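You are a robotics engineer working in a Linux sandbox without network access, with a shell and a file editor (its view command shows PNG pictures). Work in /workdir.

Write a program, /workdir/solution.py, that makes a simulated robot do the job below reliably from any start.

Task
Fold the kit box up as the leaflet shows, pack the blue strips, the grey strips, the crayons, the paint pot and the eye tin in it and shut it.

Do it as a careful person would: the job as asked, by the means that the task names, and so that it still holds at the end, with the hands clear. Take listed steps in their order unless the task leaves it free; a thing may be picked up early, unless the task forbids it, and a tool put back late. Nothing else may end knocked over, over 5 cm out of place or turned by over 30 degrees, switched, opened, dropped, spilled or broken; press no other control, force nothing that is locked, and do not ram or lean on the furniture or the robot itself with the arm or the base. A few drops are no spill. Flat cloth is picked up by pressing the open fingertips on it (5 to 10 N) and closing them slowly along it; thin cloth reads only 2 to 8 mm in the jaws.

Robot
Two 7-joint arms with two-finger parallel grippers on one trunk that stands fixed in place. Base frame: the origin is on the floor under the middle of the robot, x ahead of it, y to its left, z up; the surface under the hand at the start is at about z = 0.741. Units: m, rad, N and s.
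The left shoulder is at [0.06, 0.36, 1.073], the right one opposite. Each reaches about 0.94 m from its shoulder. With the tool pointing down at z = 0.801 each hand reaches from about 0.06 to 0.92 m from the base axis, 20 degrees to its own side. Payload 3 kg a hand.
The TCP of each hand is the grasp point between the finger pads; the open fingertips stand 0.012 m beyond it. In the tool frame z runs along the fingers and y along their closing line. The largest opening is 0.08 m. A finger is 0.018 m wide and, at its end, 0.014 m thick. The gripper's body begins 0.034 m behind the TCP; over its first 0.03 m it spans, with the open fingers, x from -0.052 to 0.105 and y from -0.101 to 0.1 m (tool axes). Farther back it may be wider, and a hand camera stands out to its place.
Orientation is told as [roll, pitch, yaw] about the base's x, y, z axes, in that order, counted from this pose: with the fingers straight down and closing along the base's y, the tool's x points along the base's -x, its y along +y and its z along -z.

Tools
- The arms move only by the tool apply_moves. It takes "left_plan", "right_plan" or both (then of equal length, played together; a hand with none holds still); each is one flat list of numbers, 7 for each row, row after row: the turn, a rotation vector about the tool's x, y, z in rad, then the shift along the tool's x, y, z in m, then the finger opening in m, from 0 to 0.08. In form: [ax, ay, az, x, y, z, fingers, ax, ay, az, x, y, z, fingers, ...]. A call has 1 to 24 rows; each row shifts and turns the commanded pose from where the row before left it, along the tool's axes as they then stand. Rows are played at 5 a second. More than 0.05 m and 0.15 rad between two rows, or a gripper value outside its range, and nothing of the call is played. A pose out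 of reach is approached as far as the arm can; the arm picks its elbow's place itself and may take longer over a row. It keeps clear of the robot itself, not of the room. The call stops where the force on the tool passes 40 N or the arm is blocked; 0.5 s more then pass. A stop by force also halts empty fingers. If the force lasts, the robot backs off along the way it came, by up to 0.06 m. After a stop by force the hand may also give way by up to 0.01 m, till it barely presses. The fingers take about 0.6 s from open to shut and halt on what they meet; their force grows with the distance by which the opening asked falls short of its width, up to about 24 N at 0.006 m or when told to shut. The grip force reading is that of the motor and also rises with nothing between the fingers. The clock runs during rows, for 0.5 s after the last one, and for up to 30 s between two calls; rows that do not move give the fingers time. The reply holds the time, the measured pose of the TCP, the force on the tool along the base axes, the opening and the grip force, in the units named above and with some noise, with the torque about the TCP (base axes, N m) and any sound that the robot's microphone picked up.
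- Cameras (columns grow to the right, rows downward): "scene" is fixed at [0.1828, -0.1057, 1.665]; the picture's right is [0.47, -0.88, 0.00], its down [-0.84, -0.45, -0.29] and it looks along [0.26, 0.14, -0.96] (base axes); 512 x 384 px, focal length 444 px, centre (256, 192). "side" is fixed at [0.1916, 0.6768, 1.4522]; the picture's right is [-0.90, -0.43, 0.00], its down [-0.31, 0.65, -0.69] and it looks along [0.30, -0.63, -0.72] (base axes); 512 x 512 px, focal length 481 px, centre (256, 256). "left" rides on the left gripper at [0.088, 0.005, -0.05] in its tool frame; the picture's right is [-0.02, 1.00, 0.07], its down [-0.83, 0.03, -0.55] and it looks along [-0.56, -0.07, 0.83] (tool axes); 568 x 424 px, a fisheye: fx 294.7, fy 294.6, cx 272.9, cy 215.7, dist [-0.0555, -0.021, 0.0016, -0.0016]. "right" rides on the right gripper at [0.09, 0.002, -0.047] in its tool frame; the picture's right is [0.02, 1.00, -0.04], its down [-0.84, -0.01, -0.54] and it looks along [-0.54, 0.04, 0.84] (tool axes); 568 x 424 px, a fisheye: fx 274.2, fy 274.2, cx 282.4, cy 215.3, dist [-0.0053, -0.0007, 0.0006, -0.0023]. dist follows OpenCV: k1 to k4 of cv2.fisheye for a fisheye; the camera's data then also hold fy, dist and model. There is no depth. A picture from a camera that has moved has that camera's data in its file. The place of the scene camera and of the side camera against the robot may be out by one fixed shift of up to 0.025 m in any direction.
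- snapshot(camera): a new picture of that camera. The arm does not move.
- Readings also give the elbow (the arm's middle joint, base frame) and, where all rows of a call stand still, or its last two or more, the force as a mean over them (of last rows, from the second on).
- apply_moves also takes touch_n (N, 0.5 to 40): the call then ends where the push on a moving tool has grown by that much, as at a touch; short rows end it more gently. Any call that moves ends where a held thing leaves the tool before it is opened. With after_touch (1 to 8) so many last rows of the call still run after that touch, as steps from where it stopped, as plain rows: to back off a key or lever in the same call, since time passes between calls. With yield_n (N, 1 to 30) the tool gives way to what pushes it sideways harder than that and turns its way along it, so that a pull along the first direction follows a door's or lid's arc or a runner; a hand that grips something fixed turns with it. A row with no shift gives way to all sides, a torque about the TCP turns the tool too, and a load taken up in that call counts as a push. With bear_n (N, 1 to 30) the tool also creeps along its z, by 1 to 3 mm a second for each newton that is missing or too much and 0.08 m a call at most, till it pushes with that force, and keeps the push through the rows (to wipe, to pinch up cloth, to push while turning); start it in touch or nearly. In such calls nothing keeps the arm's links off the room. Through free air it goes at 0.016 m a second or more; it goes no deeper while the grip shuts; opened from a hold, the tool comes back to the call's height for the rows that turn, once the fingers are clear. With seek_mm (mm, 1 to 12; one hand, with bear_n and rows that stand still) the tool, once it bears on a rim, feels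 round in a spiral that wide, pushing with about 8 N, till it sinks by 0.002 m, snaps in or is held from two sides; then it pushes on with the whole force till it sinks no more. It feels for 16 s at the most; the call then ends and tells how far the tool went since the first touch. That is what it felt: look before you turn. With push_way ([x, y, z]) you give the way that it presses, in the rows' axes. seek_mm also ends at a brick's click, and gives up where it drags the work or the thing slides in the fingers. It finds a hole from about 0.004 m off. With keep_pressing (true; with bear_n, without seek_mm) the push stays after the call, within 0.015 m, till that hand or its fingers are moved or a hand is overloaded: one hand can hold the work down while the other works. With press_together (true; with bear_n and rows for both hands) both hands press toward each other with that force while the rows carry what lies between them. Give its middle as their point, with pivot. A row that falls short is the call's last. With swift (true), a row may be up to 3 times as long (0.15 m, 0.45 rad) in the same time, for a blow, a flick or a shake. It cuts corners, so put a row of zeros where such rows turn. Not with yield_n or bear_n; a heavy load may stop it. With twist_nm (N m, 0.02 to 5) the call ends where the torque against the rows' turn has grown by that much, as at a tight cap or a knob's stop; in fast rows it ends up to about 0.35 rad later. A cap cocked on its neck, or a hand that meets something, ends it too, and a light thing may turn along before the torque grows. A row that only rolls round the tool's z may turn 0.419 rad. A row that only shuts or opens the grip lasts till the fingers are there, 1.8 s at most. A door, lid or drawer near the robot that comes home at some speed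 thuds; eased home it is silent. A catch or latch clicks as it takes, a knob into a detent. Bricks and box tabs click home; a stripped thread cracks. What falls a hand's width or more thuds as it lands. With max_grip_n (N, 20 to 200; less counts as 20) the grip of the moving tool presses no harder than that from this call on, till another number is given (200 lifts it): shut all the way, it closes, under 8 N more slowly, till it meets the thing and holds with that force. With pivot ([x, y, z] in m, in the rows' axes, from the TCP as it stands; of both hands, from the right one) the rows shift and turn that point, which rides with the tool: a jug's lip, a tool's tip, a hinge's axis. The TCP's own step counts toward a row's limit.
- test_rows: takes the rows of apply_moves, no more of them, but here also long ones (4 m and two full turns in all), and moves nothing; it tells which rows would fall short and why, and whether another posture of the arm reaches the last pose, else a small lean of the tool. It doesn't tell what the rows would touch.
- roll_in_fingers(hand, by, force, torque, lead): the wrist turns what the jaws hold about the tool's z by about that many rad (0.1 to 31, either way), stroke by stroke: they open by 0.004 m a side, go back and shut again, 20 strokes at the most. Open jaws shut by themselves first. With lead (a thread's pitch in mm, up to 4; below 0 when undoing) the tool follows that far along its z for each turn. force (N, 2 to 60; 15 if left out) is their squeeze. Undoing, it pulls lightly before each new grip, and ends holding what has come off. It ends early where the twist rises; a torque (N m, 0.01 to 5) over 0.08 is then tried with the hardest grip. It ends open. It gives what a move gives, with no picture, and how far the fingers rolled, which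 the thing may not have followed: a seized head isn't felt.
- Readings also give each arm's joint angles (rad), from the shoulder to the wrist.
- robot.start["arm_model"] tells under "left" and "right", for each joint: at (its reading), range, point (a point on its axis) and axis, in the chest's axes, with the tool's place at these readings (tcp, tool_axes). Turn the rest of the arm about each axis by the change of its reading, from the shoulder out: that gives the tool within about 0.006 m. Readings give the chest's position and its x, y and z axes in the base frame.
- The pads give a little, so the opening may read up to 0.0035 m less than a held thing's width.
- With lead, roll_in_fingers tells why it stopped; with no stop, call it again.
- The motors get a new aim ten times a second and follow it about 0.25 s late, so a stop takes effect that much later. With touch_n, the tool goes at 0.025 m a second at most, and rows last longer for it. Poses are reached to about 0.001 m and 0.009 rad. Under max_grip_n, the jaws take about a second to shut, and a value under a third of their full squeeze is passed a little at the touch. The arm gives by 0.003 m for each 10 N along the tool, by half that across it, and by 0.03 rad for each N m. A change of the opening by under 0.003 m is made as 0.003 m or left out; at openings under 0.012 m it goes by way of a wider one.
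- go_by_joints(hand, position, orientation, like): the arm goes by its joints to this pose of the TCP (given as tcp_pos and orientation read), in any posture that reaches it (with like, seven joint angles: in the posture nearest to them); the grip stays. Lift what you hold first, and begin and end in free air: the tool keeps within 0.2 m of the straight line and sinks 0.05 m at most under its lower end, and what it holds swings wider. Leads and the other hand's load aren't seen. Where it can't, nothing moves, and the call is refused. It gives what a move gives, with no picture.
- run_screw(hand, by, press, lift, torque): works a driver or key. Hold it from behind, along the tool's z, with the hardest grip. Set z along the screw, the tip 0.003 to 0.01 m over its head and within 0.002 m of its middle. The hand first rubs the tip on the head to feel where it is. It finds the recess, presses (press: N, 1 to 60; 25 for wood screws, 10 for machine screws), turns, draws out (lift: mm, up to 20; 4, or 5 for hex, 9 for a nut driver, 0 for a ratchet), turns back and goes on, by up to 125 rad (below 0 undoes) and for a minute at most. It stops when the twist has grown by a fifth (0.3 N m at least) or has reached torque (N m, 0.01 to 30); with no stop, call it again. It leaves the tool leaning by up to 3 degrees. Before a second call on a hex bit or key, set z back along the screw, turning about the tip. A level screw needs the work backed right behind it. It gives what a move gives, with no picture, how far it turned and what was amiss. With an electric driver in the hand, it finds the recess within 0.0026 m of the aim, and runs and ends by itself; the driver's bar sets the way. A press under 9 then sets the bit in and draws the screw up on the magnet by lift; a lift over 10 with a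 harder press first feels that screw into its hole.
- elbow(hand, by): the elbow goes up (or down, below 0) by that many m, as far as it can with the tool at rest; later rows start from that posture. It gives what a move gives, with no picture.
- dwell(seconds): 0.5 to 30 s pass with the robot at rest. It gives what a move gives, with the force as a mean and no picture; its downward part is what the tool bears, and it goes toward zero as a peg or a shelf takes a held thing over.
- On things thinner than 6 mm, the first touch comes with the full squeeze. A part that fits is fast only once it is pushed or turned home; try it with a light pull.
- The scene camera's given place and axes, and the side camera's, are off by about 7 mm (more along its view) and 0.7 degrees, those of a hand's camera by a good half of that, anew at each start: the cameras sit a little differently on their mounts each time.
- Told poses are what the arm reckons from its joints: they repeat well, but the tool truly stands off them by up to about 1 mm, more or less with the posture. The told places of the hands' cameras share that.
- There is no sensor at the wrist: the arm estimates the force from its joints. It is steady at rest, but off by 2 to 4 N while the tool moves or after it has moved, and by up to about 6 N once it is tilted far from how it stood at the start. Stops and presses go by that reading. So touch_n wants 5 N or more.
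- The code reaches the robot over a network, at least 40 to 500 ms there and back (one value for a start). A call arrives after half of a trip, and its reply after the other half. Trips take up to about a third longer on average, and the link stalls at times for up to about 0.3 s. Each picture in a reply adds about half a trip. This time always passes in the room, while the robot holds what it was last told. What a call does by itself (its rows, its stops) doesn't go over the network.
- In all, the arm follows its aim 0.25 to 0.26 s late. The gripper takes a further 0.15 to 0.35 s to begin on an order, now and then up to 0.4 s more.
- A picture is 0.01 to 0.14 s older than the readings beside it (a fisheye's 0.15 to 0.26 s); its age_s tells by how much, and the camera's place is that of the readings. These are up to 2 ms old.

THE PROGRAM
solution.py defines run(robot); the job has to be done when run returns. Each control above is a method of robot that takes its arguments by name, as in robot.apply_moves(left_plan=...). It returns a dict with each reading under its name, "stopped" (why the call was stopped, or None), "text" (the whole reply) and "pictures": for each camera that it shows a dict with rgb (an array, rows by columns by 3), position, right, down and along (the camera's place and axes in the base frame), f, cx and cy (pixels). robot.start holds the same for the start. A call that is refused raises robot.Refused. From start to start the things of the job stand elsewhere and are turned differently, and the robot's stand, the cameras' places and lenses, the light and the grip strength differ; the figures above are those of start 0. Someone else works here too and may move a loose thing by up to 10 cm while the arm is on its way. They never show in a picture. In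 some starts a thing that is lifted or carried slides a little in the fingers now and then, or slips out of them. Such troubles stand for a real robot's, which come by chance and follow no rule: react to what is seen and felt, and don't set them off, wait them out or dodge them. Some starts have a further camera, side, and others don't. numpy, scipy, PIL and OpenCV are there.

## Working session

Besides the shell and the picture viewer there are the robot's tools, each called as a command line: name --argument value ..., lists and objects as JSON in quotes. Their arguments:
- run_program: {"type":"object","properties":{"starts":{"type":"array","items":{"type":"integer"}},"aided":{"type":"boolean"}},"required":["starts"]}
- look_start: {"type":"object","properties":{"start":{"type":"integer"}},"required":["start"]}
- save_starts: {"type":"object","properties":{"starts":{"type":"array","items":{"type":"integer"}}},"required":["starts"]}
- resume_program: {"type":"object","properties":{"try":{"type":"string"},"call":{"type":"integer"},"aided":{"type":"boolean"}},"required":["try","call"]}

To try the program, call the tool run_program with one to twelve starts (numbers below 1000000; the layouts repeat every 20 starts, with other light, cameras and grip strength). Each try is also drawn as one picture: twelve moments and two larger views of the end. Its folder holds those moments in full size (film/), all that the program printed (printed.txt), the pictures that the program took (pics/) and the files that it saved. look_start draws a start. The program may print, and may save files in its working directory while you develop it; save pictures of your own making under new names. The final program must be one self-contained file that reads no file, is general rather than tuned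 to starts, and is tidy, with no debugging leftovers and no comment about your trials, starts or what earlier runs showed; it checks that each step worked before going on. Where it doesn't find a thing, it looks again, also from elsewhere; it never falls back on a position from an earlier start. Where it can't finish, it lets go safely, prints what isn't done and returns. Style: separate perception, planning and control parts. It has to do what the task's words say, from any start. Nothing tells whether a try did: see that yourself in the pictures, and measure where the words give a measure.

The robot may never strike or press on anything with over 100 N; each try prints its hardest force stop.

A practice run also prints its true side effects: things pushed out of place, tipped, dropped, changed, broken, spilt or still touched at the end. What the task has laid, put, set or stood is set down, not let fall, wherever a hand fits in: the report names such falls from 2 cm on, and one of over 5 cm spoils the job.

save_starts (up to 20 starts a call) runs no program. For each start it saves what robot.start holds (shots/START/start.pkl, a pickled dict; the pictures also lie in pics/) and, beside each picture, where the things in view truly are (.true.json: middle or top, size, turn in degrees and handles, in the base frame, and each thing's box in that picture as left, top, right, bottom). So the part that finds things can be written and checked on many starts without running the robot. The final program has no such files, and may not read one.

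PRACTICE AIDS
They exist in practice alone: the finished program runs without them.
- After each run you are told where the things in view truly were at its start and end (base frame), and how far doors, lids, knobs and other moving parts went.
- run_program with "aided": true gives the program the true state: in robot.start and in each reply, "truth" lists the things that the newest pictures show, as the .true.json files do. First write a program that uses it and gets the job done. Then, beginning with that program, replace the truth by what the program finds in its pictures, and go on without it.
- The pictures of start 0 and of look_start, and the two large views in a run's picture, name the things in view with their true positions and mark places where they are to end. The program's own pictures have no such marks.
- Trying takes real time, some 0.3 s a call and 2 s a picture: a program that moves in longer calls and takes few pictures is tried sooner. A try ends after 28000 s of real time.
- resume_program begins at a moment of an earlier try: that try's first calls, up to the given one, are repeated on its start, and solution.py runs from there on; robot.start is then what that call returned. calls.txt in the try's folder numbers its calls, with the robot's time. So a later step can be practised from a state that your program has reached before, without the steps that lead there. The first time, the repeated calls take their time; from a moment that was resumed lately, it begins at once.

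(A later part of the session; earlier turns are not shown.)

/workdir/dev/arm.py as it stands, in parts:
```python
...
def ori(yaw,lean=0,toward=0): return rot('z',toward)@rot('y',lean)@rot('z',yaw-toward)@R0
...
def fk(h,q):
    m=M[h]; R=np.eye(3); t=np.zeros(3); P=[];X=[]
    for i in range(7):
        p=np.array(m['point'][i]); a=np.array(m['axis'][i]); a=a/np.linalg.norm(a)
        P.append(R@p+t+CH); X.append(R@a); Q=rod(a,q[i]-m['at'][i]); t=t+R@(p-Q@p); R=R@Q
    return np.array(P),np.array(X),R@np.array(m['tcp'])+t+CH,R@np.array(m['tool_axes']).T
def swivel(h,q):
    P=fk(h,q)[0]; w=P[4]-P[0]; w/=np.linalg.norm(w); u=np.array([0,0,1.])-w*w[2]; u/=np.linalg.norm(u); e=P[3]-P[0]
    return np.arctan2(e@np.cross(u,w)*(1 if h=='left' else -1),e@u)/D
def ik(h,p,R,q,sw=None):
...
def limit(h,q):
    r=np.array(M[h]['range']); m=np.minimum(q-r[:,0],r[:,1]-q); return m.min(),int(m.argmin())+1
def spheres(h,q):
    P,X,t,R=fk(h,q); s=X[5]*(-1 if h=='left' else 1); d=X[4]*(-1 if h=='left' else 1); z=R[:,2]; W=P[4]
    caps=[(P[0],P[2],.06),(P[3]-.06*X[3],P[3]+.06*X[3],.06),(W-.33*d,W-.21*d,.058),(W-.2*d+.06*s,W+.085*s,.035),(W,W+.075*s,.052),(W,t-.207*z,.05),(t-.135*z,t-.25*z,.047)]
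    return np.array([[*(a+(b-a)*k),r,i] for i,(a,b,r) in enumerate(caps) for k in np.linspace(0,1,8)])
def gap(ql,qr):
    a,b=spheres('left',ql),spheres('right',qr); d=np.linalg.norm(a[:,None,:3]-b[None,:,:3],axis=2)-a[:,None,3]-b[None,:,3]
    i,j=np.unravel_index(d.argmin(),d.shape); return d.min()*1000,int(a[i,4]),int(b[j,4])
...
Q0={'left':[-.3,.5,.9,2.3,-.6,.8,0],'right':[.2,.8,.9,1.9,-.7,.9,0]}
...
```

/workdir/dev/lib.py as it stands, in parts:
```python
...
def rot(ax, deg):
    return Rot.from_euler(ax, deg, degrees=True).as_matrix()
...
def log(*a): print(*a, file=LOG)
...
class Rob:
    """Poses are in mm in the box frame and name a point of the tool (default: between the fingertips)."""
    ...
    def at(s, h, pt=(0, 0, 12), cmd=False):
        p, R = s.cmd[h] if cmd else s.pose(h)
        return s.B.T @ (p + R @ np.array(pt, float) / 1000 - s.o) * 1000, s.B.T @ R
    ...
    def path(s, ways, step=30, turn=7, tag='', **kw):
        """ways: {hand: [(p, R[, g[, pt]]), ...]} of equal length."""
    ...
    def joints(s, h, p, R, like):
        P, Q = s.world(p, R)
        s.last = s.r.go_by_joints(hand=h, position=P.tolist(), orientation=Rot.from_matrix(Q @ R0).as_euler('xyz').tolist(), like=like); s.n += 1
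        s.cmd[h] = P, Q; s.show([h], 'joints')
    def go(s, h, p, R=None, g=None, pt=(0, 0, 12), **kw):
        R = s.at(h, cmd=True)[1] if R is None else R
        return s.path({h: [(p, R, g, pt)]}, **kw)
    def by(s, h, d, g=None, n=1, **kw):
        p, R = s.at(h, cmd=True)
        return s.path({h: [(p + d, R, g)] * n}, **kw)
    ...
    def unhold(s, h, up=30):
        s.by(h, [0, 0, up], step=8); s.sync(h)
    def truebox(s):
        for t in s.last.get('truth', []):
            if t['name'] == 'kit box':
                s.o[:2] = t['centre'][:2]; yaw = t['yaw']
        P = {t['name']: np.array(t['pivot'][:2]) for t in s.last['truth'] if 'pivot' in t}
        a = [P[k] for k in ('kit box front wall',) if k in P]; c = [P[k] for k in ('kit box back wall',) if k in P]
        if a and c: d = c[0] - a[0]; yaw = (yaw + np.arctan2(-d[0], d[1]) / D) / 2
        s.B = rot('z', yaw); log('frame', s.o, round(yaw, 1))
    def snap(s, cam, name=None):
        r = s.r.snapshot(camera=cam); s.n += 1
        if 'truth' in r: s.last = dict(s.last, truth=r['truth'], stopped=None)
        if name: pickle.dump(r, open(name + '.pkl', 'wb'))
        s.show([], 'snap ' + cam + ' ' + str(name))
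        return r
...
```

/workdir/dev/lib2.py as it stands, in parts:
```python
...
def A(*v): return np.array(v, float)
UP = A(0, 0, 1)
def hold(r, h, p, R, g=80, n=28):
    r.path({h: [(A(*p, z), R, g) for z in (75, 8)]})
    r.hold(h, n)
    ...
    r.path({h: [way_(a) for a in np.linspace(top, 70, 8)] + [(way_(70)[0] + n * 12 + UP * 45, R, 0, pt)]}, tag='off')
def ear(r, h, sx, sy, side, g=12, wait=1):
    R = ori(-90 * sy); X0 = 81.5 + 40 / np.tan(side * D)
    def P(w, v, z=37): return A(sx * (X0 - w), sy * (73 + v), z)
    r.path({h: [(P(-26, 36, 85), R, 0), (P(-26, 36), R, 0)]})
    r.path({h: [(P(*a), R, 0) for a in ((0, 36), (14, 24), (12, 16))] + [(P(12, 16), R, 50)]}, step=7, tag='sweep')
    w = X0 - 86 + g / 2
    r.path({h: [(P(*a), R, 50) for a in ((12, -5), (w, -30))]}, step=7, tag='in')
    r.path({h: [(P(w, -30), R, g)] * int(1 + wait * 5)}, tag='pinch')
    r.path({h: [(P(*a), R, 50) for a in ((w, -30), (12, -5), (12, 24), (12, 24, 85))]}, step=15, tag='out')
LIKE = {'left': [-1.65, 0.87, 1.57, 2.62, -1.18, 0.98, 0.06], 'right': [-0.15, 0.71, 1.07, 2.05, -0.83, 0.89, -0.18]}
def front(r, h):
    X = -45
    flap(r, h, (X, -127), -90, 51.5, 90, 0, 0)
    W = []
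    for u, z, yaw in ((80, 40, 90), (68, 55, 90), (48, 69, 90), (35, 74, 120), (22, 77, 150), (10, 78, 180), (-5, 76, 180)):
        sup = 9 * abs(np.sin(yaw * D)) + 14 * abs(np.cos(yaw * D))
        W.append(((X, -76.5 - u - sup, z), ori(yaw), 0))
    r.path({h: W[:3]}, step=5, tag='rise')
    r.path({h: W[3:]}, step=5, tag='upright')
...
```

```bash
cd /workdir && ./lastlog | grep -vE "^#[0-9]+  \| .* \| $|table|edge "
```

```text
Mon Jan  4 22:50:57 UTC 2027
/workdir/runs/028_start0
#13  | r [-149.   -61.8    8. ] F[-0.8 -0.1  1.6] g0.0 |  | box[0. 0. 1.] y0 t0
#18 lift | r [-134.9  -62.8   17.6] F[-11.6  -3.7  -0.5] g0.0 | ls=21 | box[3. 0. 1.] y0 t0
#19  | r [-142.5  -61.7    6.2] F[-0.7 -0.9  0. ] g0.0 ERR[5.6 0.7 1.6] 0.3 | ls=4
#21 edge2 | r [-138.5  -62.7    1.9] F[-1.8  0.8  1.3] g0.0 |  | STOP row 11 (right hand): touch
#22 lift2 | r [-131.4  -62.7   20.3] F[-11.2  -1.5   1. ] g0.0 | ls=28
off [ 0.9  0.  -0.6]
#23 over | r [-63.3 -61.5  25.4] F[-8.   1.8  2.4] g0.0 ERR[1.4 1.2 1.9] 0.3 | ls=135
#24 dwell | lfe=-3 | box[ 3. -1.  1.] y0 t0
#25 off | r [-114.9  -62.7   83.2] F[-2.6 -1.   1.3] g0.0 ERR[3.7 0.  1.1] 0.4 | lfe=-1 ls=81
#26  | l [62.1 23.2 20.8] F[ 0.1  0.3 -0.3] g80.0 ERR[ -0.7   0.5 -11.8] 0.3 |  | box[1. 0. 1.] y0 t0
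frame [0.461  0.205  0.7413] 0.0
#28  | r [-58.6 -23.6   8.3] F[-1.4  0.2  3.3] g80.0 |  | box[0. 0. 1.] y0 t0
#29  | r [-58.1 -23.6   3.4] F[-1.3  0.   4. ] g80.0 |  | STOP row 10 (right hand): touch
#31  | l [148.9  61.3   8. ] F[0.9 0.1 0.7] g0.0 |  | box[0. 1. 1.] y0 t0
#36 lift | l [134.9  63.4  18.9] F[ 7.9  2.6 -2.9] g0.0 | rs=25 | box[0. 2. 1.] y1 t0
#37  | l [145.1  59.5   3.9] F[-0.9  0.7 -0.8] g0.0 ERR[-2.7 -2.   0. ] 0.2 | rs=7
#39 edge2 | l [140.6  61.4   1.4] F[3.3 0.8 0.4] g0.0 |  | STOP row 9 (left hand): touch
#40 lift2 | l [131.5  62.8  21.1] F[8.  1.8 0.8] g0.0 | rs=33 | box[-1.  3.  1.] y1 t0
off [-3.   1.3  1. ]
#41 over | l [66.1 60.  23.7] F[ 7.9 -0.8  1.5] g0.0 ERR[-0.7 -1.5  1. ] 0.4 | rs=135
#42 dwell | rbe=-3
#43 off | l [120.   60.   79.8] F[1.6 0.7 0.8] g0.0 ERR[-0.7 -1.5 -1.6] 0.6 | rs=81
#44  | r [-58.7 -23.6  20.4] F[-1.4 -0.9  1.5] g80.0 ERR[ -1.3  -1.2 -12.9] 0.3 |  | box[-1.  1.  1.] y1 t0
#46  | r [  -0.  -109.9    3.3] F[-1.4 -2.   2.1] g80.0 |  | STOP row 10 (right hand): touch
#47  | r [   0.4 -109.6    3.1] F[-4.6 -7.4 20.3] g80.0 |  | box[-1.  2.  1.] y1 t0
#48 snap side None | 
frame [0.46   0.207  0.7413] 0.9
#49  | l [114.  109.3  36.5] F[ 1.4 -1.2  0.1] g0.0 |  | box[0. 0. 1.] y1 t0
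#50 sweep | l [76.2 89.1 37.2] F[ 0.9  1.  -1.8] g49.9 | rbe=83 rs=91
#51 in | l [78.4 43.3 37.3] F[1.3 1.5 0.1] g50.3 | rbe=139 rs=78
#52 pinch | l [78.2 43.2 36.9] F[2.4 0.8 1.2] g12.5 | rbe=166 rs=88
#53 out | l [75.7 97.3 84.6] F[2.2 0.4 0.1] g49.5 | rbe=90 rs=78
#55 sweep | l [-76.4  89.   37.3] F[ 1.2  0.3 -0.9] g49.9 |  | box[-2. -1.  1.] y2 t0
#56 in | l [-77.5  42.6  37.5] F[ 0.9  1.8 -0.6] g49.9 | 
#57 pinch | l [-78.   42.6  37.4] F[ 0.3  1.4 -0.5] g17.2 | ls=89
#58 out | l [-76.3  97.   85.4] F[-0.7  1.2 -0.5] g49.9 | ls=81
#62  | l [  7.9 110.4   2.9] F[ 0.4 -0.   1.4] g80.0 |  | STOP row 10 (left hand): touch
frame [0.458  0.206  0.7413] 1.9
#64  | r [ 116.6 -108.7   37.2] F[ 0.1 -1.5  1.9] g0.0 |  | box[0. 0. 1.] y2 t0
#65 sweep | r [ 78.5 -89.2  36.7] F[-1.2 -1.5  1.5] g49.9 | rfe=82 rs=92
#66 in | r [ 78.8 -62.   36.1] F[-3.2 -1.7  3.6] g50.3 ERR[  0.3 -19.   -0.9] 0.2 | rfe=124 rs=82
#67 pinch | r [ 78.3 -61.8  36.9] F[-2.7 -2.3  3.3] g13.7 ERR[ -0.2 -18.8  -0.1] 0.2 | rfe=154 rs=87
#68 out | r [  78.8 -115.6   84.6] F[-0.1  0.2  1.4] g49.5 ERR[  0.1 -18.6  -0.4] 0.2 | rfe=84
#70 sweep | r [-78.5 -88.3  37.7] F[-1.8 -0.9  3.5] g50.3 | lfe=83 ls=90
#71 in | r [-78.4 -88.3  37.8] F[-1.7 -0.8  3.7] g50.3 ERR[  0.1 -45.3   0.8] 0.4 | 
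#72 pinch | r [-78.8 -88.6  37.2] F[-0.8 -1.1  4.2] g15.2 ERR[ -0.3 -45.6   0.2] 0.4 | lfe=81 ls=80
#73 out | r [-78.4 -88.4  37.3] F[-1.5 -0.7  3.5] g50.3 ERR[  0.3   8.6 -47.7] 0.6 | lfe=84 ls=82
#74  | r [ -44.4 -189.8   84.8] F[-1.9 -1.7  0.9] g0.0 | lfe=46 rs=80
#75 snap right None | 
#81 lift | r [ -44.4 -171.6   24.4] F[-0.8 -1.2  1.1] g0.0 |  | box[0. 1. 1.] y2 t0
#84 edge2 | r [ -44.8 -186.1    1.4] F[-0.6 -1.1  1.4] g0.0 |  | STOP row 9 (right hand): touch
#85 lift2 | r [ -45.  -181.9   22.4] F[ -3.2 -10.9   1.5] g0.0 | fw=5 iw=8 wt=9
#86 rise | r [ -45.6 -130.1   70.1] F[-0.6 -4.4  0.9] g0.0 ERR[-0.6  3.4  1.1] 0.3 | fw=25 iw=20 lfe=49 wt=45
#87 upright | r [ -44.5 -123.9   74.7] F[-0.4 -3.8  2.4] g0.0 ERR[  0.5 -38.4  -1.3] 61.8 | fw=31 iw=18 lfe=52 wt=50
#88 snap side None | 
```

```bash
cd /workdir && ./lastlog | grep -E "^#(54|7[6-9]|80) "; cat > dev/jl.py <<'E'
import sys,glob
from arm import *
d=sorted(glob.glob('/workdir/runs/'+sys.argv[1]+'*'))[-1]
for i,l in enumerate(open(d+'/joints.txt')):
    t,a,b,s=eval(l); a,b=np.array(a),np.array(b); g=gap(a,b); la,lb=limit('left',a),limit('right',b)
    if g[0]<25 or la[0]<.12 or lb[0]<.12 or t in sys.argv[2:]: print(i,t,'gap %.0f(%d%d)'%g,'sw %.0f %.0f'%(swivel('left',a),swivel('right',b)),'lim %.2f@%d %.2f@%d'%(*la,*lb))
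E
cd dev; python3 jl.py 028 sweep over rise
```

```text
#54  | l [-115.6  109.    56.5] F[ 1.4 -0.6 -1. ] g0.0 ERR[-1.1  0.  19.5] 0.2 | 
#76  | r [ -44.8 -193.5    7.7] F[-1.9 -0.8  1.1] g0.0 | 
#77  | r [ -44.4 -193.3    2. ] F[-2.1 -0.6  1.2] g0.0 | 
#78 edge | r [ -44.8 -186.9    1.5] F[-1.4 -1.6  1.4] g0.0 |  | STOP row 10 (right hand): touch
#79  | r [ -44.6 -188.1    1.8] F[-1.2 -1.2  1.2] g0.0 | 
#80 table | r [ -44.8 -188.1    0.3] F[-1.1 -0.8  1.5] g0.0 |  | STOP row 9 (right hand): touch
10 over gap 61(46) sw 42 16 lim 0.75@4 1.03@4
27 over gap 34(46) sw 54 40 lim 0.65@2 0.69@2
34 sweep gap 118(55) sw 49 37 lim 0.71@4 0.77@2
38  gap 152(65) sw 4 37 lim 0.00@4 0.77@2
39 sweep gap 119(55) sw 6 37 lim 0.17@4 0.77@2
42 out gap 100(46) sw -8 37 lim 0.11@4 0.77@2
43  gap 98(46) sw -8 37 lim 0.11@4 0.81@2
45  gap 10(46) sw -18 24 lim 0.37@3 1.07@2
46  gap 9(46) sw -18 24 lim 0.35@3 1.07@2
47  gap 9(46) sw -18 24 lim 0.35@3 1.07@2
49 sweep gap 26(46) sw -18 26 lim 0.35@3 0.82@2
50 in gap 8(46) sw -18 41 lim 0.35@3 0.65@2
51 pinch gap 8(46) sw -18 41 lim 0.35@3 0.65@2
54 sweep gap -1(36) sw -18 3 lim 0.35@3 0.93@4
55 in gap -1(36) sw -18 3 lim 0.35@3 0.93@4
56 pinch gap -0(36) sw -18 3 lim 0.35@3 0.93@4
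57 out gap -0(36) sw -18 3 lim 0.35@3 0.93@4
69 rise gap 27(36) sw -18 3 lim 0.35@3 0.87@4
70 upright gap 20(36) sw -18 5 lim 0.35@3 0.88@4
```

```bash
cd /workdir/dev; python3 - <<'E'
from arm import *
for y in (0.28,0.38):
 for z in (0.037,0.075):
  for lean in (0,12):
    o=[]
    for x in (0.29,0.31,0.33,0.35,0.37):
        o.append(f'{x}:'+'/'.join('%.2f'%limit('left',ik('left',np.array([x,y,0.7413+z])-ori(-90,lean,0)[:,2]*.012,ori(-90,lean,0),Q0['left'],s))[0] for s in (0,30,55)))
    print(y,z,lean,' '.join(o))
# min-norm drift
for s0 in (40,55,70):
  for lean in (0,12):
    R=ori(-90,lean,0); q=ik('left',np.array([.32,.32,.83]),R,Q0['left'],s0); o=[q.round(2)]; p=np.array([.32,.32,.83])
    for t in ((.32,.32,.79),(.36,.30,.79),(.36,.25,.79),(.36,.31,.83)):
        for k in np.linspace(0,1,8): q=ik('left',p+(np.array(t)-p)*k,R,q)
        p=np.array(t); o.append('%.0f,%.2f'%(swivel('left',q),limit('left',q)[0]))
    print(s0,lean,*o)
E
```

```text
0.28 0.037 0 0.29:-0.02/0.04/0.03 0.31:-0.02/0.09/0.08 0.33:-0.01/0.14/0.14 0.35:0.04/0.19/0.19 0.37:0.10/0.24/0.24
0.28 0.037 12 0.29:-0.00/0.09/0.12 0.31:0.05/0.14/0.18 0.33:0.11/0.19/0.23 0.35:0.17/0.24/0.29 0.37:0.23/0.30/0.34
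0.28 0.075 0 0.29:-0.28/-0.05/-0.03 0.31:-0.28/0.01/0.03 0.33:-0.28/0.07/0.09 0.35:-0.27/0.12/0.15 0.37:-0.26/0.18/0.20
0.28 0.075 12 0.29:-0.28/0.03/0.08 0.31:-0.28/0.09/0.14 0.33:-0.28/0.15/0.19 0.35:-0.27/0.20/0.25 0.37:0.21/0.26/0.31
0.38 0.037 0 0.29:-0.02/0.01/-0.00 0.31:-0.02/0.06/0.05 0.33:-0.02/0.11/0.11 0.35:0.01/0.16/0.16 0.37:0.07/0.21/0.22
0.38 0.037 12 0.29:-0.04/0.07/0.09 0.31:0.02/0.12/0.15 0.33:0.08/0.17/0.21 0.35:0.14/0.23/0.26 0.37:0.20/0.28/0.32
0.38 0.075 0 0.29:-0.37/-0.09/-0.07 0.31:-0.36/-0.02/-0.00 0.33:-0.35/0.03/0.06 0.35:-0.35/0.09/0.12 0.37:-0.34/0.15/0.18
0.38 0.075 12 0.29:-0.36/0.01/0.05 0.31:-0.36/0.07/0.11 0.33:-0.35/0.13/0.17 0.35:-0.34/0.19/0.23 0.37:-0.31/0.25/0.29
40 0 [-1.93  0.69  1.62  3.02 -1.38  0.7  -0.55] 37,0.09 40,0.20 42,0.24 41,0.14
40 12 [-1.8   0.69  1.59  2.93 -1.06  0.85 -0.73] 37,0.15 39,0.27 40,0.31 40,0.23
55 0 [-1.92  0.94  1.54  3.01 -1.5   0.94 -0.52] 54,0.09 56,0.20 58,0.24 56,0.15
55 12 [-1.79  0.95  1.53  2.9  -1.23  1.08 -0.62] 54,0.17 55,0.30 57,0.33 56,0.26
70 0 [-1.94  1.2   1.49  3.   -1.6   1.19 -0.51] 70,0.08 71,0.20 73,0.24 72,0.16
70 12 [-1.8   1.21  1.49  2.89 -1.36  1.31 -0.56] 70,0.18 71,0.31 72,0.34 71,0.27
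```

```bash
cd /workdir/dev; python3 - <<'E'
from arm import *
from scipy.spatial.transform import Slerp
np.set_printoptions(suppress=True,precision=2,linewidth=200)
L=[eval(l) for l in open('../runs/028_start0/joints.txt')]
for h,c in (('left',1),('right',2)):
  for i in range(1,len(L)):
    a,b=np.array(L[i-1][c]),np.array(L[i][c])
    if np.abs(a-b).max()<.45: continue
    p0,R0_=fk(h,a)[2:];p1,R1=fk(h,b)[2:];q=a;S=Slerp([0,1],Rot.from_matrix([R0_,R1]))
    for k in np.linspace(0,1,10): q=ik(h,p0+(p1-p0)*k,S(k).as_matrix(),q)
    print(h[0],i,p1,b,'sw %.0f->%.0f minnorm %.0f'%(swivel(h,a),swivel(h,b),swivel(h,q)))
E
```

```text
l 13 [0.61 0.32 0.84] [-1.11  1.01  1.25  2.12 -1.2   1.03 -0.76] sw 42->54 minnorm 53
l 38 [0.34 0.31 0.81] [-1.6   0.07  1.59  3.03 -0.54  0.13 -1.03] sw 47->4 minnorm 41
l 39 [0.38 0.29 0.79] [-0.56  0.2   0.56  2.86 -0.77  0.15 -0.8 ] sw 4->6 minnorm 7
l 42 [0.38 0.3  0.84] [-0.86 -0.15  1.17  2.93  0.47  0.31 -1.71] sw 7->-8 minnorm -7
l 44 [0.46 0.35 0.84] [-1.78 -0.24  1.93  2.7   0.58  0.42 -0.37] sw -8->-13 minnorm -11
l 45 [0.47 0.32 0.76] [-2.19 -0.51  2.49  2.55  1.07  0.35 -0.66] sw -13->-18 minnorm -18
r 11 [0.35 0.14 0.84] [ 0.29  0.62  0.76  2.08 -0.69  0.7  -0.07] sw 16->24 minnorm 24
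r 13 [0.36 0.14 0.84] [ 0.05  0.79  1.01  2.05 -0.92  0.85 -1.53] sw 24->37 minnorm 37
r 44 [0.46 0.1  0.84] [ 0.17  0.66  0.71  1.96 -0.63  0.75 -0.33] sw 37->24 minnorm 24
r 53 [0.35 0.09 0.79] [ 0.07  0.77  0.89  2.17 -1.01  0.7   0.08] sw 39->33 minnorm 34
r 54 [0.38 0.12 0.79] [ 0.88  0.55  0.08  2.11 -0.1   0.48 -0.56] sw 33->3 minnorm 35
```

```bash
cd /workdir/dev; cat >> arm.py <<'E'
def selfgap(h,q):
    a=spheres(h,q); a=a[a[:,4]>=3]; P,X,_,_=fk(h,q)
    b=np.array([P[0]+X[1]*k for k in np.linspace(-.065,.065,5)]+[P[0]-[0,0,k] for k in np.linspace(0,.3,7)]+[P[0]+(P[2]-P[0])*k for k in (.2,.4)])
    return (np.linalg.norm(a[:,None,:3]-b,axis=2)-a[:,None,3]-.06).min()*1000
E
python3 - <<'E'
from arm import *
np.set_printoptions(suppress=True,precision=2,linewidth=200)
for x in (.345,.38):
 for z in (.79,.838):
  for s in (4,20,41,60,80):
    q=ik('left',np.array([x,.315,z]),ori(-90),Q0['left'],s); print(x,z,s,q,'%.0f'%selfgap('left',q))
E
```

```text
0.345 0.79 4 [-0.58  0.14  0.48  2.96 -0.91  0.08 -0.77] 37
0.345 0.79 20 [-1.31  0.38  1.1   2.89 -1.37  0.34 -0.46] 17
0.345 0.79 41 [-1.57  0.72  1.27  2.88 -1.56  0.68 -0.4 ] 16
0.345 0.79 60 [-1.69  1.03  1.31  2.88 -1.67  0.99 -0.42] 16
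0.345 0.79 80 [-1.79  1.36  1.29  2.89 -1.79  1.3  -0.47] 17
0.345 0.838 4 [-2.67  0.17  2.73  3.06 -0.28  0.25 -1.23] 78
0.345 0.838 20 [-1.98  0.36  1.83  2.99 -0.98  0.42 -0.76] 10
0.345 0.838 41 [-1.85  0.71  1.61  2.95 -1.31  0.74 -0.56] -5
0.345 0.838 60 [-1.84  1.04  1.54  2.93 -1.48  1.04 -0.51] -5
0.345 0.838 80 [-1.86  1.38  1.49  2.93 -1.61  1.37 -0.5 ] -4
0.38 0.79 4 [-0.43  0.17  0.4   2.89 -0.65  0.11 -0.97] 76
0.38 0.79 20 [-1.19  0.4   1.02  2.81 -1.25  0.35 -0.55] 46
0.38 0.79 41 [-1.47  0.74  1.24  2.79 -1.49  0.69 -0.45] 45
0.38 0.79 60 [-1.6   1.05  1.3   2.78 -1.63  0.99 -0.44] 44
0.38 0.79 80 [-1.7   1.39  1.31  2.79 -1.75  1.31 -0.48] 44
0.38 0.838 4 [-2.34  0.1   2.4   2.96 -0.26  0.27 -1.25] 90
0.38 0.838 20 [-1.74  0.35  1.63  2.89 -0.93  0.44 -0.79] 32
0.38 0.838 41 [-1.71  0.71  1.53  2.85 -1.28  0.75 -0.58] 27
0.38 0.838 60 [-1.73  1.04  1.5   2.83 -1.45  1.05 -0.52] 27
0.38 0.838 80 [-1.75  1.39  1.48  2.83 -1.6   1.37 -0.5 ] 28
```

```bash
cd /workdir
python3 - <<'E'
s=open('dev/lib2.py').read()
s=s.replace("def ear(r, h, sx, sy, side, g=12, wait=1):\n    R = ori(-90 * sy);","def ear(r, h, sx, sy, side, g=12, wait=1, lean=0):\n    R = ori(-90 * sy, lean, 0);").replace("36, 85)","36, 72)").replace("24, 85)","24, 72)")
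open('dev/lib2.py','w').write(s)
E
cat > dev/e5.py <<'E'
def run(robot):
    r = Rob(robot, (0.46, 0.207, 0.7413), 0.9, 48)
    L, Rr = H
    ear(r, L, -1, 1, 80, g=16, lean=14)
    ear(r, L, 1, 1, 80, g=16)
    r.unhold(Rr)
    r.path({L: [((0, 140, 90), ori(0), 80)], Rr: [((0, -110, 90), ori(90), 0)]})
    hold(r, L, (8, 110), ori(0), n=28)
    r.truebox()
    ear(r, Rr, 1, -1, 78, g=16)
    ear(r, Rr, -1, -1, 78, g=16)
    r.go(Rr, (-45, -190, 85), ori(90), 0)
    r.snap('right')
    front(r, Rr)
    r.snap('side')
E
./mk
```

```text
(no output)
```

resume_program --try "028_start0" --call 48 --aided true

```text
start 0: the program ran to its end; ended at 245 s after 40 calls; force stops 0; side effects: kit box is still touched; kit box inner is still touched; kit box lid is still touched; picture: runs/029_start0/film.png
truly, at the start (base frame, m): kit box middle [0.48, 0.16, 0.742], turned 0.0 degrees; blue strips middle [0.534, -0.163, 0.757], turned 83.0 degrees; kit box inside top [0.48, 0.162, 0.744], turned 0.0 degrees; grey strips middle [0.601, -0.14, 0.757], turned 68.0 degrees; crayons middle [0.418, -0.084, 0.757], turned 76.0 degrees; paint pot middle [0.501, -0.069, 0.766], turned 143.0 degrees; eye tin middle [0.451, -0.168, 0.759], turned 137.0 degrees; packing board middle [0.502, -0.129, 0.745], turned -106.0 degrees; kit box front wall middle [0.48, 0.06, 0.742], turned to -0.0 degrees (shut 90.0, open 0.0); kit box wall top middle [0.479, 0.033, 0.742], turned to -0.0 degrees (shut 90.0, open 0.0); kit box right side middle [0.585, 0.16, 0.742], turned to 0.0 degrees (shut 90.0, open 0.0); kit box right front ear middle [0.585, 0.057, 0.742], turned to -0.0 degrees (shut 90.0, open 0.0); kit box inner wall middle [0.479, 0.007, 0.742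], turned to 0.0 degrees (shut 90.0, open 0.0); kit box left side middle [0.375, 0.161, 0.742], turned to 0.0 degrees (shut 90.0, open 0.0); kit box back wall middle [0.481, 0.261, 0.742], turned to -0.0 degrees (shut 90.0, open 0.0); kit box left front ear middle [0.375, 0.058, 0.742], turned to -0.0 degrees (shut 90.0, open 0.0)
truly, at the end (base frame, m): kit box middle [0.471, 0.206, 0.742], turned -3.0 degrees; kit box inside top [0.471, 0.208, 0.744], turned -3.0 degrees; grey strips middle [0.601, -0.14, 0.757], turned 68.0 degrees; crayons middle [0.418, -0.084, 0.757], turned 76.0 degrees; paint pot middle [0.501, -0.069, 0.766], turned 143.0 degrees; eye tin middle [0.451, -0.168, 0.759], turned 137.0 degrees; kit box back wall middle [0.476, 0.306, 0.742], turned to -0.0 degrees (shut 90.0, open 0.0); kit box inner wall middle [0.467, 0.134, 0.814], turned to 16.0 degrees (shut 90.0, open 0.0); kit box wall top middle [0.467, 0.12, 0.792], turned to 28.7 degrees (shut 90.0, open 0.0); kit box left back ear middle [0.39, 0.31, 0.765], turned to 1.3 degrees (shut 90.0, open 0.0); kit box front wall middle [0.467, 0.124, 0.765], turned to 77.5 degrees (shut 90.0, open 0.0); kit box lid middle [0.481, 0.401, 0.742], turned to 0.0 degrees (shut 90.0, open 0.0); kit box right back ear middle [0.562, 0.301, 0.765], turned to 1.1 degrees (shut 90.0, open 0.0); kit box left side middle [0.385, 0.21, 0.765], turned to 77.7 degrees (shut 90.0, open 0.0); kit box right front ear middle [0.525, 0.129, 0.772], turned to 88.1 degrees (shut 90.0, open 0.0); kit box left lid wing middle [0.387, 0.409, 0.742], turned to 0.0 degrees (shut 90.0, open 0.0)
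truly, parts that move: kit box front wall turns from 90 (shut) to 0 (open) degrees: -0 at the start, -0 to 77.5 on the way, 77.5 at the end; kit box wall top turns from 90 (shut) to 0 (open) degrees: -0 at the start, -0.1 to 32.1 on the way, 28.7 at the end; kit box right side turns from 90 (shut) to 0 (open) degrees: 0 at the start, 0 to 135.7 on the way, 77.3 at the end; kit box right front ear turns from 90 (shut) to 0 (open) degrees: -0 at the start, -2.6 to 162.3 on the way, 88.1 at the end; kit box inner wall turns from 90 (shut) to 0 (open) degrees: 0 at the start, 0 to 20.1 on the way, 16 at the end; kit box left side turns from 90 (shut) to 0 (open) degrees: 0 at the start, 0 to 138.3 on the way, 77.7 at the end; kit box back wall turns from 90 (shut) to 0 (open) degrees: -0 at the start, -0 to -0 on the way, -0 at the end; kit box left front ear turns from 90 (shut) to 0 (open) degrees: -0 at the start, -8.9 to 162.7 on the way, 88.7 at the end
```

```bash
cd /workdir && ./lastlog | grep -vE "^#[0-9]+  \| [^E]* \| $|table|edge "; cd dev; python3 jl.py 029
```

```text
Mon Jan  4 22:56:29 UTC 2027
/workdir/runs/029_start0
#49  | l [-115.4  108.4   37.4] F[ 0.1 -0.1  1.4] g0.0 | ls=81 rs=81 | box[0. 0. 1.] y1 t0
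#50 sweep | l [-78.2  89.   38.1] F[-6.   3.2  3.3] g48.4 ERR[-1.7  0.   1.1] 0.3 | lfe=-3 ls=136 | box[ 9. -1.  1.] y-2 t0
#51 in | l [-78.9  44.5  37.7] F[-2.6  5.3  4.2] g49.1 ERR[-0.9  1.5  0.7] 0.6 | lbe=-9 lfe=-9 ls=138
#52 pinch | l [-78.8  43.   37.4] F[-1.2  1.3  2.4] g16.0 | lbe=-0 lfe=-0 ls=115
#53 out | l [-77.5  97.6  72.4] F[ 0.1  0.8 -0.3] g49.9 | ls=82 | box[12. -1.  1.] y-3 t0
#54  | l [116.5 108.9  43.4] F[ 4.4  3.2 16.2] g0.0 ERR[ 1.9 -0.1  6.4] 0.5 | rs=77
#55 sweep | l [75.7 88.6 36.6] F[ 1.1  0.2 -0.6] g49.9 | rbe=4 rs=90
#56 in | l [77.6 42.7 36.8] F[ 0.7  0.3 -0.9] g49.9 | rbe=2 rs=86
#57 pinch | l [76.5 43.1 37.1] F[ 2.4  1.1 -2.9] g16.4 | rs=111
#58 out | l [76.8 97.  72.3] F[ 1.8  1.7 -1.2] g50.3 | rs=81 | box[11. -1.  1.] y-3 t0
#59  | r [  -0.4 -112.5   24.4] F[-0.8 -1.   0.3] g80.0 ERR[-0.2 -0.9 -8.9] 0.2 |  | box[10. -1.  1.] y-3 t0
#62  | l [  7.9 110.1   2.9] F[1.1 0.2 0.4] g80.0 |  | STOP row 12 (left hand): touch
frame [0.47   0.206  0.7413] -3.0
#64  | r [ 116.7 -109.2   37. ] F[-0.9  0.6  3.4] g0.0 |  | box[ 0. -1.  1.] y-3 t0
#65 sweep | r [ 77.7 -89.4  37.7] F[-0.4 -2.6  1.2] g49.5 | rfe=82 rs=91
#66 in | r [ 77.3 -43.4  37.5] F[-0.3 -2.2  2. ] g49.9 | rfe=139 rs=79
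#67 pinch | r [ 77.7 -43.4  37.4] F[-0.2 -1.5  3. ] g16.0 | rfe=162 rs=87
#68 out | r [ 78.5 -97.4  72.2] F[-2.5  1.5  0.9] g49.9 | rfe=88 rs=77
#70 sweep | r [-77.5 -88.9  37.3] F[-1.8 -3.4  1.9] g49.5 | lfe=83 ls=92
#71 in | r [-78.1 -43.2  37.4] F[-1.3 -2.3  2.8] g49.5 | lfe=140 ls=79
#72 pinch | r [-77.9 -43.1  37.2] F[-2.1 -1.2  3.1] g16.0 | lfe=163 ls=86
#73 out | r [-78.2 -98.2  71.8] F[-1.3 -0.4 -0.6] g49.9 | lfe=89 ls=78 | box[ 1. -1.  1.] y-3 t0
#75 snap right None | 
#81 lift | r [ -44.4 -173.1   24.8] F[ 0.7 -2.5  2.2] g0.0 |  | box[1. 0. 1.] y-3 t0
#84 edge2 | r [ -45.4 -187.3    1.1] F[-0.5 -2.3  2.7] g0.0 |  | STOP row 9 (right hand): touch
#85 lift2 | r [ -44.7 -183.1   22. ] F[ -3.3 -12.    3.5] g0.0 | fw=4 iw=9 wt=9
#86 rise | r [ -45.  -130.9   70.3] F[ 0.5 -3.7  0.9] g0.0 ERR[-0.   2.6  1.3] 0.1 | fw=34 iw=20 wt=32
#87 upright | r [-45.4 -84.   77.7] F[-1.9 -2.8  5.3] g0.0 ERR[-0.4  1.5  1.7] 0.6 | fw=78 iw=16 wt=29
#88 snap side None | 
```

```bash
cd /workdir
python3 - <<'E'
s=open('dev/lib2.py').read()
s=s.replace("[(P(-26, 36, 72), R, 0), (P(-26, 36), R, 0)]","[(P(-26, 52, 72), R, 0), (P(-26, 52, 23), R, 0)]").replace("((0, 36), (14, 24), (12, 16))","((-10, 52, 23), (8, 46, 24), (19, 33, 29), (16, 22, 35), (12, 16))")
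s=s[:s.index('def front')]+'''def front(r, h, push=12):
    n = A(0, -1, 0); Lf = 55; g = 62
    def R_(yaw, roll): return rot('y', roll) @ ori(yaw)
    R = R_(87, -0.4); sy = np.sign(R[0, 1]); ptA = A(-9, -sy * (g / 2 + 14), 12); ptB = A(-9, sy * (g / 2 + 14), 12)
    def rim(a): return n * (Lf * np.cos(a * D) - Lf) + UP * Lf * np.sin(a * D)
    r.path({h: [((-45, -185, z), R, g, ptA) for z in (75, 8)]})
    r.go(h, (-45, -185, 1.5), R, g, ptA, step=2)
    r.by(h, -n * 16, step=1, touch_n=5, tag='edge')
    r.by(h, n * 1)
    r.by(h, -UP * 4.4, step=0.4, touch_n=5, tag='table')
    p0 = r.at(h, ptA)[0]
    ang = [0] * 6 + list(np.cumsum(np.linspace(1, 2.6, 8)))
    W = [(p0 + rim(a), R_(87, -0.4 + 6.4 * a / ang[-1]), g, ptA) for a in ang]
    W += [(W[-1][0], R_(yaw, 6), g, ptA) for yaw in (88.5, 90)]
    pB = W[-1][0] + W[-1][1] @ (ptB - ptA)
    W += [(pB, R_(yaw, 6), g, ptB) for yaw in (91.5, 93)]
    W += [(pB + rim(a) - rim(ang[-1]), R_(93 + k, 6 - k), g, ptB) for k, a in enumerate((17, 20, 23, 26))]
    r.path({h: W}, tag='lift', bear_n=push, push_way=[float(x) for x in R.T @ -n])
    log(p0, r.at(h, ptB)[0])
    W = []
    for u, z, yaw in ((86, 27, 100), (78, 41, 110), (66, 55, 125), (48, 68, 150), (35, 74, 165), (22, 77, 180), (-5, 77, 180), (-26, 73, 180)):
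        sup = 9 * abs(np.sin(yaw * D)) + 7 * abs(np.cos(yaw * D))
        W.append(((42, -76.5 - u - sup, z), ori(yaw), g, (0, sy * (g / 2 + 7), 12)))
    r.path({h: W[:2]}, step=5, tag='rise')
    r.path({h: W[2:4]}, step=5, tag='rise')
    r.path({h: W[4:]}, step=5, tag='upright')
def roll(r, h):
    X = 52; R = ori(180, 15, 0)
    for u, z, g in ((-1, 70, 56), (-10, 66, 42), (-14, 56, 42), (-14, 44, 42), (-12, 34, 42), (-10, 28, 30), (-6, 24, 20), (-3.5, 23, 13), (-3.5, 23, 9)):
        r.go(h, (X, -76.5 - u, z), R, g, step=4, tag='roll')
'''
open('dev/lib2.py','w').write(s)
s=open('dev/e5.py').read().replace("(8, 110)","(-8, 110)")
open('dev/e5.py','w').write(s+"    roll(r, Rr)\n    r.snap('right')\n")
E
./mk; cat > ll <<'E'
#!/bin/bash
/workdir/lastlog $1 | grep -vE "^#[0-9]+  \| [^E]* \| $|table|edge |^#[0-9]+  \| .*touch$|snap.*\| $"
E
chmod +x ll
```

```text
(no output)
```

resume_program --try "028_start0" --call 48 --aided true

```text
start 0: the program ran to its end; ended at 259 s after 47 calls; force stops 0; side effects: kit box is still touched; kit box front is still touched; kit box inner is still touched; kit box lid is still touched; picture: runs/030_start0/film.png
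truly, at the start (base frame, m): kit box middle [0.48, 0.16, 0.742], turned 0.0 degrees; blue strips middle [0.534, -0.163, 0.757], turned 83.0 degrees; kit box inside top [0.48, 0.162, 0.744], turned 0.0 degrees; grey strips middle [0.601, -0.14, 0.757], turned 68.0 degrees; crayons middle [0.418, -0.084, 0.757], turned 76.0 degrees; paint pot middle [0.501, -0.069, 0.766], turned 143.0 degrees; eye tin middle [0.451, -0.168, 0.759], turned 137.0 degrees; packing board middle [0.502, -0.129, 0.745], turned -106.0 degrees; kit box front wall middle [0.48, 0.06, 0.742], turned to -0.0 degrees (shut 90.0, open 0.0); kit box wall top middle [0.479, 0.033, 0.742], turned to -0.0 degrees (shut 90.0, open 0.0); kit box right side middle [0.585, 0.16, 0.742], turned to 0.0 degrees (shut 90.0, open 0.0); kit box right front ear middle [0.585, 0.057, 0.742], turned to -0.0 degrees (shut 90.0, open 0.0); kit box inner wall middle [0.479, 0.007, 0.742], turned to 0.0 degrees (shut 90.0, open 0.0); kit box left side middle [0.375, 0.161, 0.742], turned to 0.0 degrees (shut 90.0, open 0.0); kit box back wall middle [0.481, 0.261, 0.742], turned to -0.0 degrees (shut 90.0, open 0.0); kit box left front ear middle [0.375, 0.058, 0.742], turned to -0.0 degrees (shut 90.0, open 0.0)
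truly, at the end (base frame, m): kit box middle [0.461, 0.206, 0.742], turned 1.0 degrees; blue strips middle [0.534, -0.163, 0.757], turned 83.0 degrees; kit box inside top [0.461, 0.208, 0.744], turned 1.0 degrees; grey strips middle [0.601, -0.14, 0.757], turned 68.0 degrees; crayons middle [0.418, -0.084, 0.757], turned 76.0 degrees; paint pot middle [0.501, -0.069, 0.766], turned 143.0 degrees; eye tin middle [0.451, -0.168, 0.759], turned 137.0 degrees; kit box right front ear middle [0.515, 0.134, 0.767], turned to 90.0 degrees (shut 90.0, open 0.0); kit box back wall middle [0.459, 0.307, 0.742], turned to -0.0 degrees (shut 90.0, open 0.0); kit box inner wall middle [0.461, 0.137, 0.77], turned to 121.3 degrees (shut 90.0, open 0.0); kit box front wall middle [0.462, 0.13, 0.766], turned to 90.5 degrees (shut 90.0, open 0.0); kit box wall top middle [0.462, 0.133, 0.791], turned to 55.4 degrees (shut 90.0, open 0.0); kit box left back ear middle [0.404, 0.278, 0.767], turned to 91.6 degrees (shut 90.0, open 0.0); kit box right back ear middle [0.516, 0.278, 0.767], turned to 95.0 degrees (shut 90.0, open 0.0); kit box right side middle [0.543, 0.207, 0.766], turned to 87.6 degrees (shut 90.0, open 0.0); kit box lid middle [0.458, 0.402, 0.742], turned to 0.0 degrees (shut 90.0, open 0.0)
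truly, parts that move: kit box front wall turns from 90 (shut) to 0 (open) degrees: -0 at the start, -0 to 92.5 on the way, 90.5 at the end; kit box wall top turns from 90 (shut) to 0 (open) degrees: -0 at the start, -0 to 55.4 on the way, 55.4 at the end; kit box right side turns from 90 (shut) to 0 (open) degrees: 0 at the start, 0 to 87.6 on the way, 87.6 at the end; kit box right front ear turns from 90 (shut) to 0 (open) degrees: -0 at the start, -1.2 to 162.8 on the way, 90 at the end; kit box inner wall turns from 90 (shut) to 0 (open) degrees: 0 at the start, 0 to 121.5 on the way, 121.3 at the end; kit box left side turns from 90 (shut) to 0 (open) degrees: 0 at the start, 0 to 90.5 on the way, 77.9 at the end; kit box back wall turns from 90 (shut) to 0 (open) degrees: -0 at the start, -0 to -0 on the way, -0 at the end; kit box left front ear turns from 90 (shut) to 0 (open) degrees: -0 at the start, -1.1 to 162.4 on the way, 90.5 at the end
```

```bash
cd /workdir && ./ll; cd dev; python3 jl.py 030
```

```text
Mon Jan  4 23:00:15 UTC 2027
/workdir/runs/030_start0
#49  | l [-114.8  124.8   23.2] F[0.7 0.2 1.1] g0.0 | ls=81 | box[0. 0. 1.] y1 t0
#50 sweep | l [-77.5  89.4  36.3] F[1.2 1.6 0.8] g50.3 | lbe=83 ls=89
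#51 in | l [-77.7  42.9  38.1] F[1.5 1.6 0.3] g50.3 | lbe=141 ls=78 rs=81
#52 pinch | l [-77.3  43.2  38. ] F[-0.6  1.  -0.9] g14.4 | lbe=167 ls=90
#53 out | l [-76.9  97.1  71.8] F[ 0.3 -0.1 -0.2] g49.5 | lbe=92 ls=79
#55 sweep | l [76.2 88.9 36.9] F[ 1.4  2.4 -0.7] g49.9 | rbe=84
#56 in | l [78.  43.5 36.4] F[-0.4  2.3  0.3] g49.9 | rbe=139 rs=77
#57 pinch | l [77.9 43.5 36.3] F[-0.4  0.7  0.7] g16.4 | rbe=162 rs=86
#58 out | l [76.1 97.6 71.5] F[ 1.5 -0.  -1.4] g50.3 | rbe=95 rs=78
#59  | r [  -0.9 -112.7   25.4] F[-2.   0.4  1.3] g80.0 ERR[-0.6 -1.1 -7.9] 0.3 | 
frame [0.46   0.207  0.7413] 0.9
#64  | r [ 114.7 -124.7   23.8] F[-1.5 -1.8  4.4] g0.0 ERR[-1.3  0.3  0.8] 0.1 | 
#65 sweep | r [ 77.1 -89.3  37.7] F[-2.7 -1.7  2.6] g50.3 | rfe=83 rs=82
#66 in | r [ 77.3 -43.4  37.5] F[-3.2 -0.7  0.1] g50.3 | rfe=139 rs=78
#67 pinch | r [ 76.9 -42.9  37.8] F[-2.2 -1.2  0.8] g15.6 | rfe=163 rs=88
#68 out | r [ 77.9 -97.4  72. ] F[ 0.9 -2.2  1.7] g50.3 | rfe=90 rs=79
#70 sweep | r [-77.4 -88.8  37.8] F[-1.2 -1.5  1.2] g50.3 | lfe=84 ls=82
#71 in | r [-77.6 -43.7  37.9] F[-1.2 -1.5  1.2] g50.3 | lfe=138 ls=78
#72 pinch | r [-77.8 -43.   37.7] F[-2.4 -0.9  1.4] g16.0 | lfe=162 ls=87
#73 out | r [-77.5 -97.   72.7] F[ 1.4 -0.3  0.2] g49.9 | lfe=90 ls=78
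#81 lift | r [   1.3 -186.3   16.7] F[ -2.3 -10.9   1.3] g61.2 | fw=5 iw=8 wt=8
[ -45.50043903 -179.05475923    0.24715125] [  45.3079132  -173.47331262   14.59903015]
#82 rise | r [   7.3 -175.8   42.4] F[ 1.3 -3.4  0.2] g62.0 ERR[1.  2.6 1.4] 0.6 | fw=8 iw=21 wt=32 | box[ 1. -0.  1.] y1 t0
#83 rise | r [  21.8 -166.4   67. ] F[ 1.2 -3.3  1.9] g61.6 ERR[-1.2  1.5 -1. ] 0.4 | fw=26 iw=19 wt=44
#84 upright | r [ 41.6 -94.8  74. ] F[ 0.7 -1.2  3.9] g61.6 | fw=79 wt=51
#86 roll | r [ 49.8 -75.9  69.5] F[-1.9 -2.4  2.3] g55.4 ERR[-2.2 -0.4 -0.5] 0.5 | fw=92 iw=17 rfe=105 rs=80
#87 roll | r [ 52.4 -67.2  66.6] F[-1.9 -4.6  4.8] g41.3 | iw=20 rfe=103
#88 roll | r [ 53.7 -63.9  58.7] F[-3.9 -4.6  8. ] g41.3 ERR[ 1.7 -1.4  2.7] 0.2 | iw=39 wt=46
#89 roll | r [ 54.4 -62.4  54. ] F[-6.2 -7.8 21.6] g40.6 ERR[ 2.4  0.1 10. ] 0.8 | iw=53 rfe=101 rs=82 wt=41
#90 roll | r [ 55.9 -62.6  47.5] F[-4.7 -4.4 28.1] g41.3 ERR[ 3.9  1.9 13.5] 1.5 | iw=79 rfe=98 wt=28
#91 roll | r [ 53.9 -64.7  30.6] F[-2.   1.2  6.1] g29.3 ERR[1.9 1.8 2.6] 0.7 | fw=88 iw=92 rfe=89 rs=85 wt=49
#92 roll | r [ 53.4 -69.1  28.5] F[-1.6  2.7  1. ] g20.7 | iw=107 | STOP row 2 (right hand): the held thing left the tool; the commanded pose is now the measured one
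#93 roll | r [ 52.9 -72.4  24.4] F[-1.8  3.2  4.2] g13.7 ERR[0.9 0.6 1.4] 0.5 | fw=90 iw=120 rs=88 wt=52
#94 roll | r [ 52.5 -73.   23.4] F[-2.4  1.3  3.1] g9.7 | iw=122 wt=55 | box[ 1. -1.  1.] y1 t0
```

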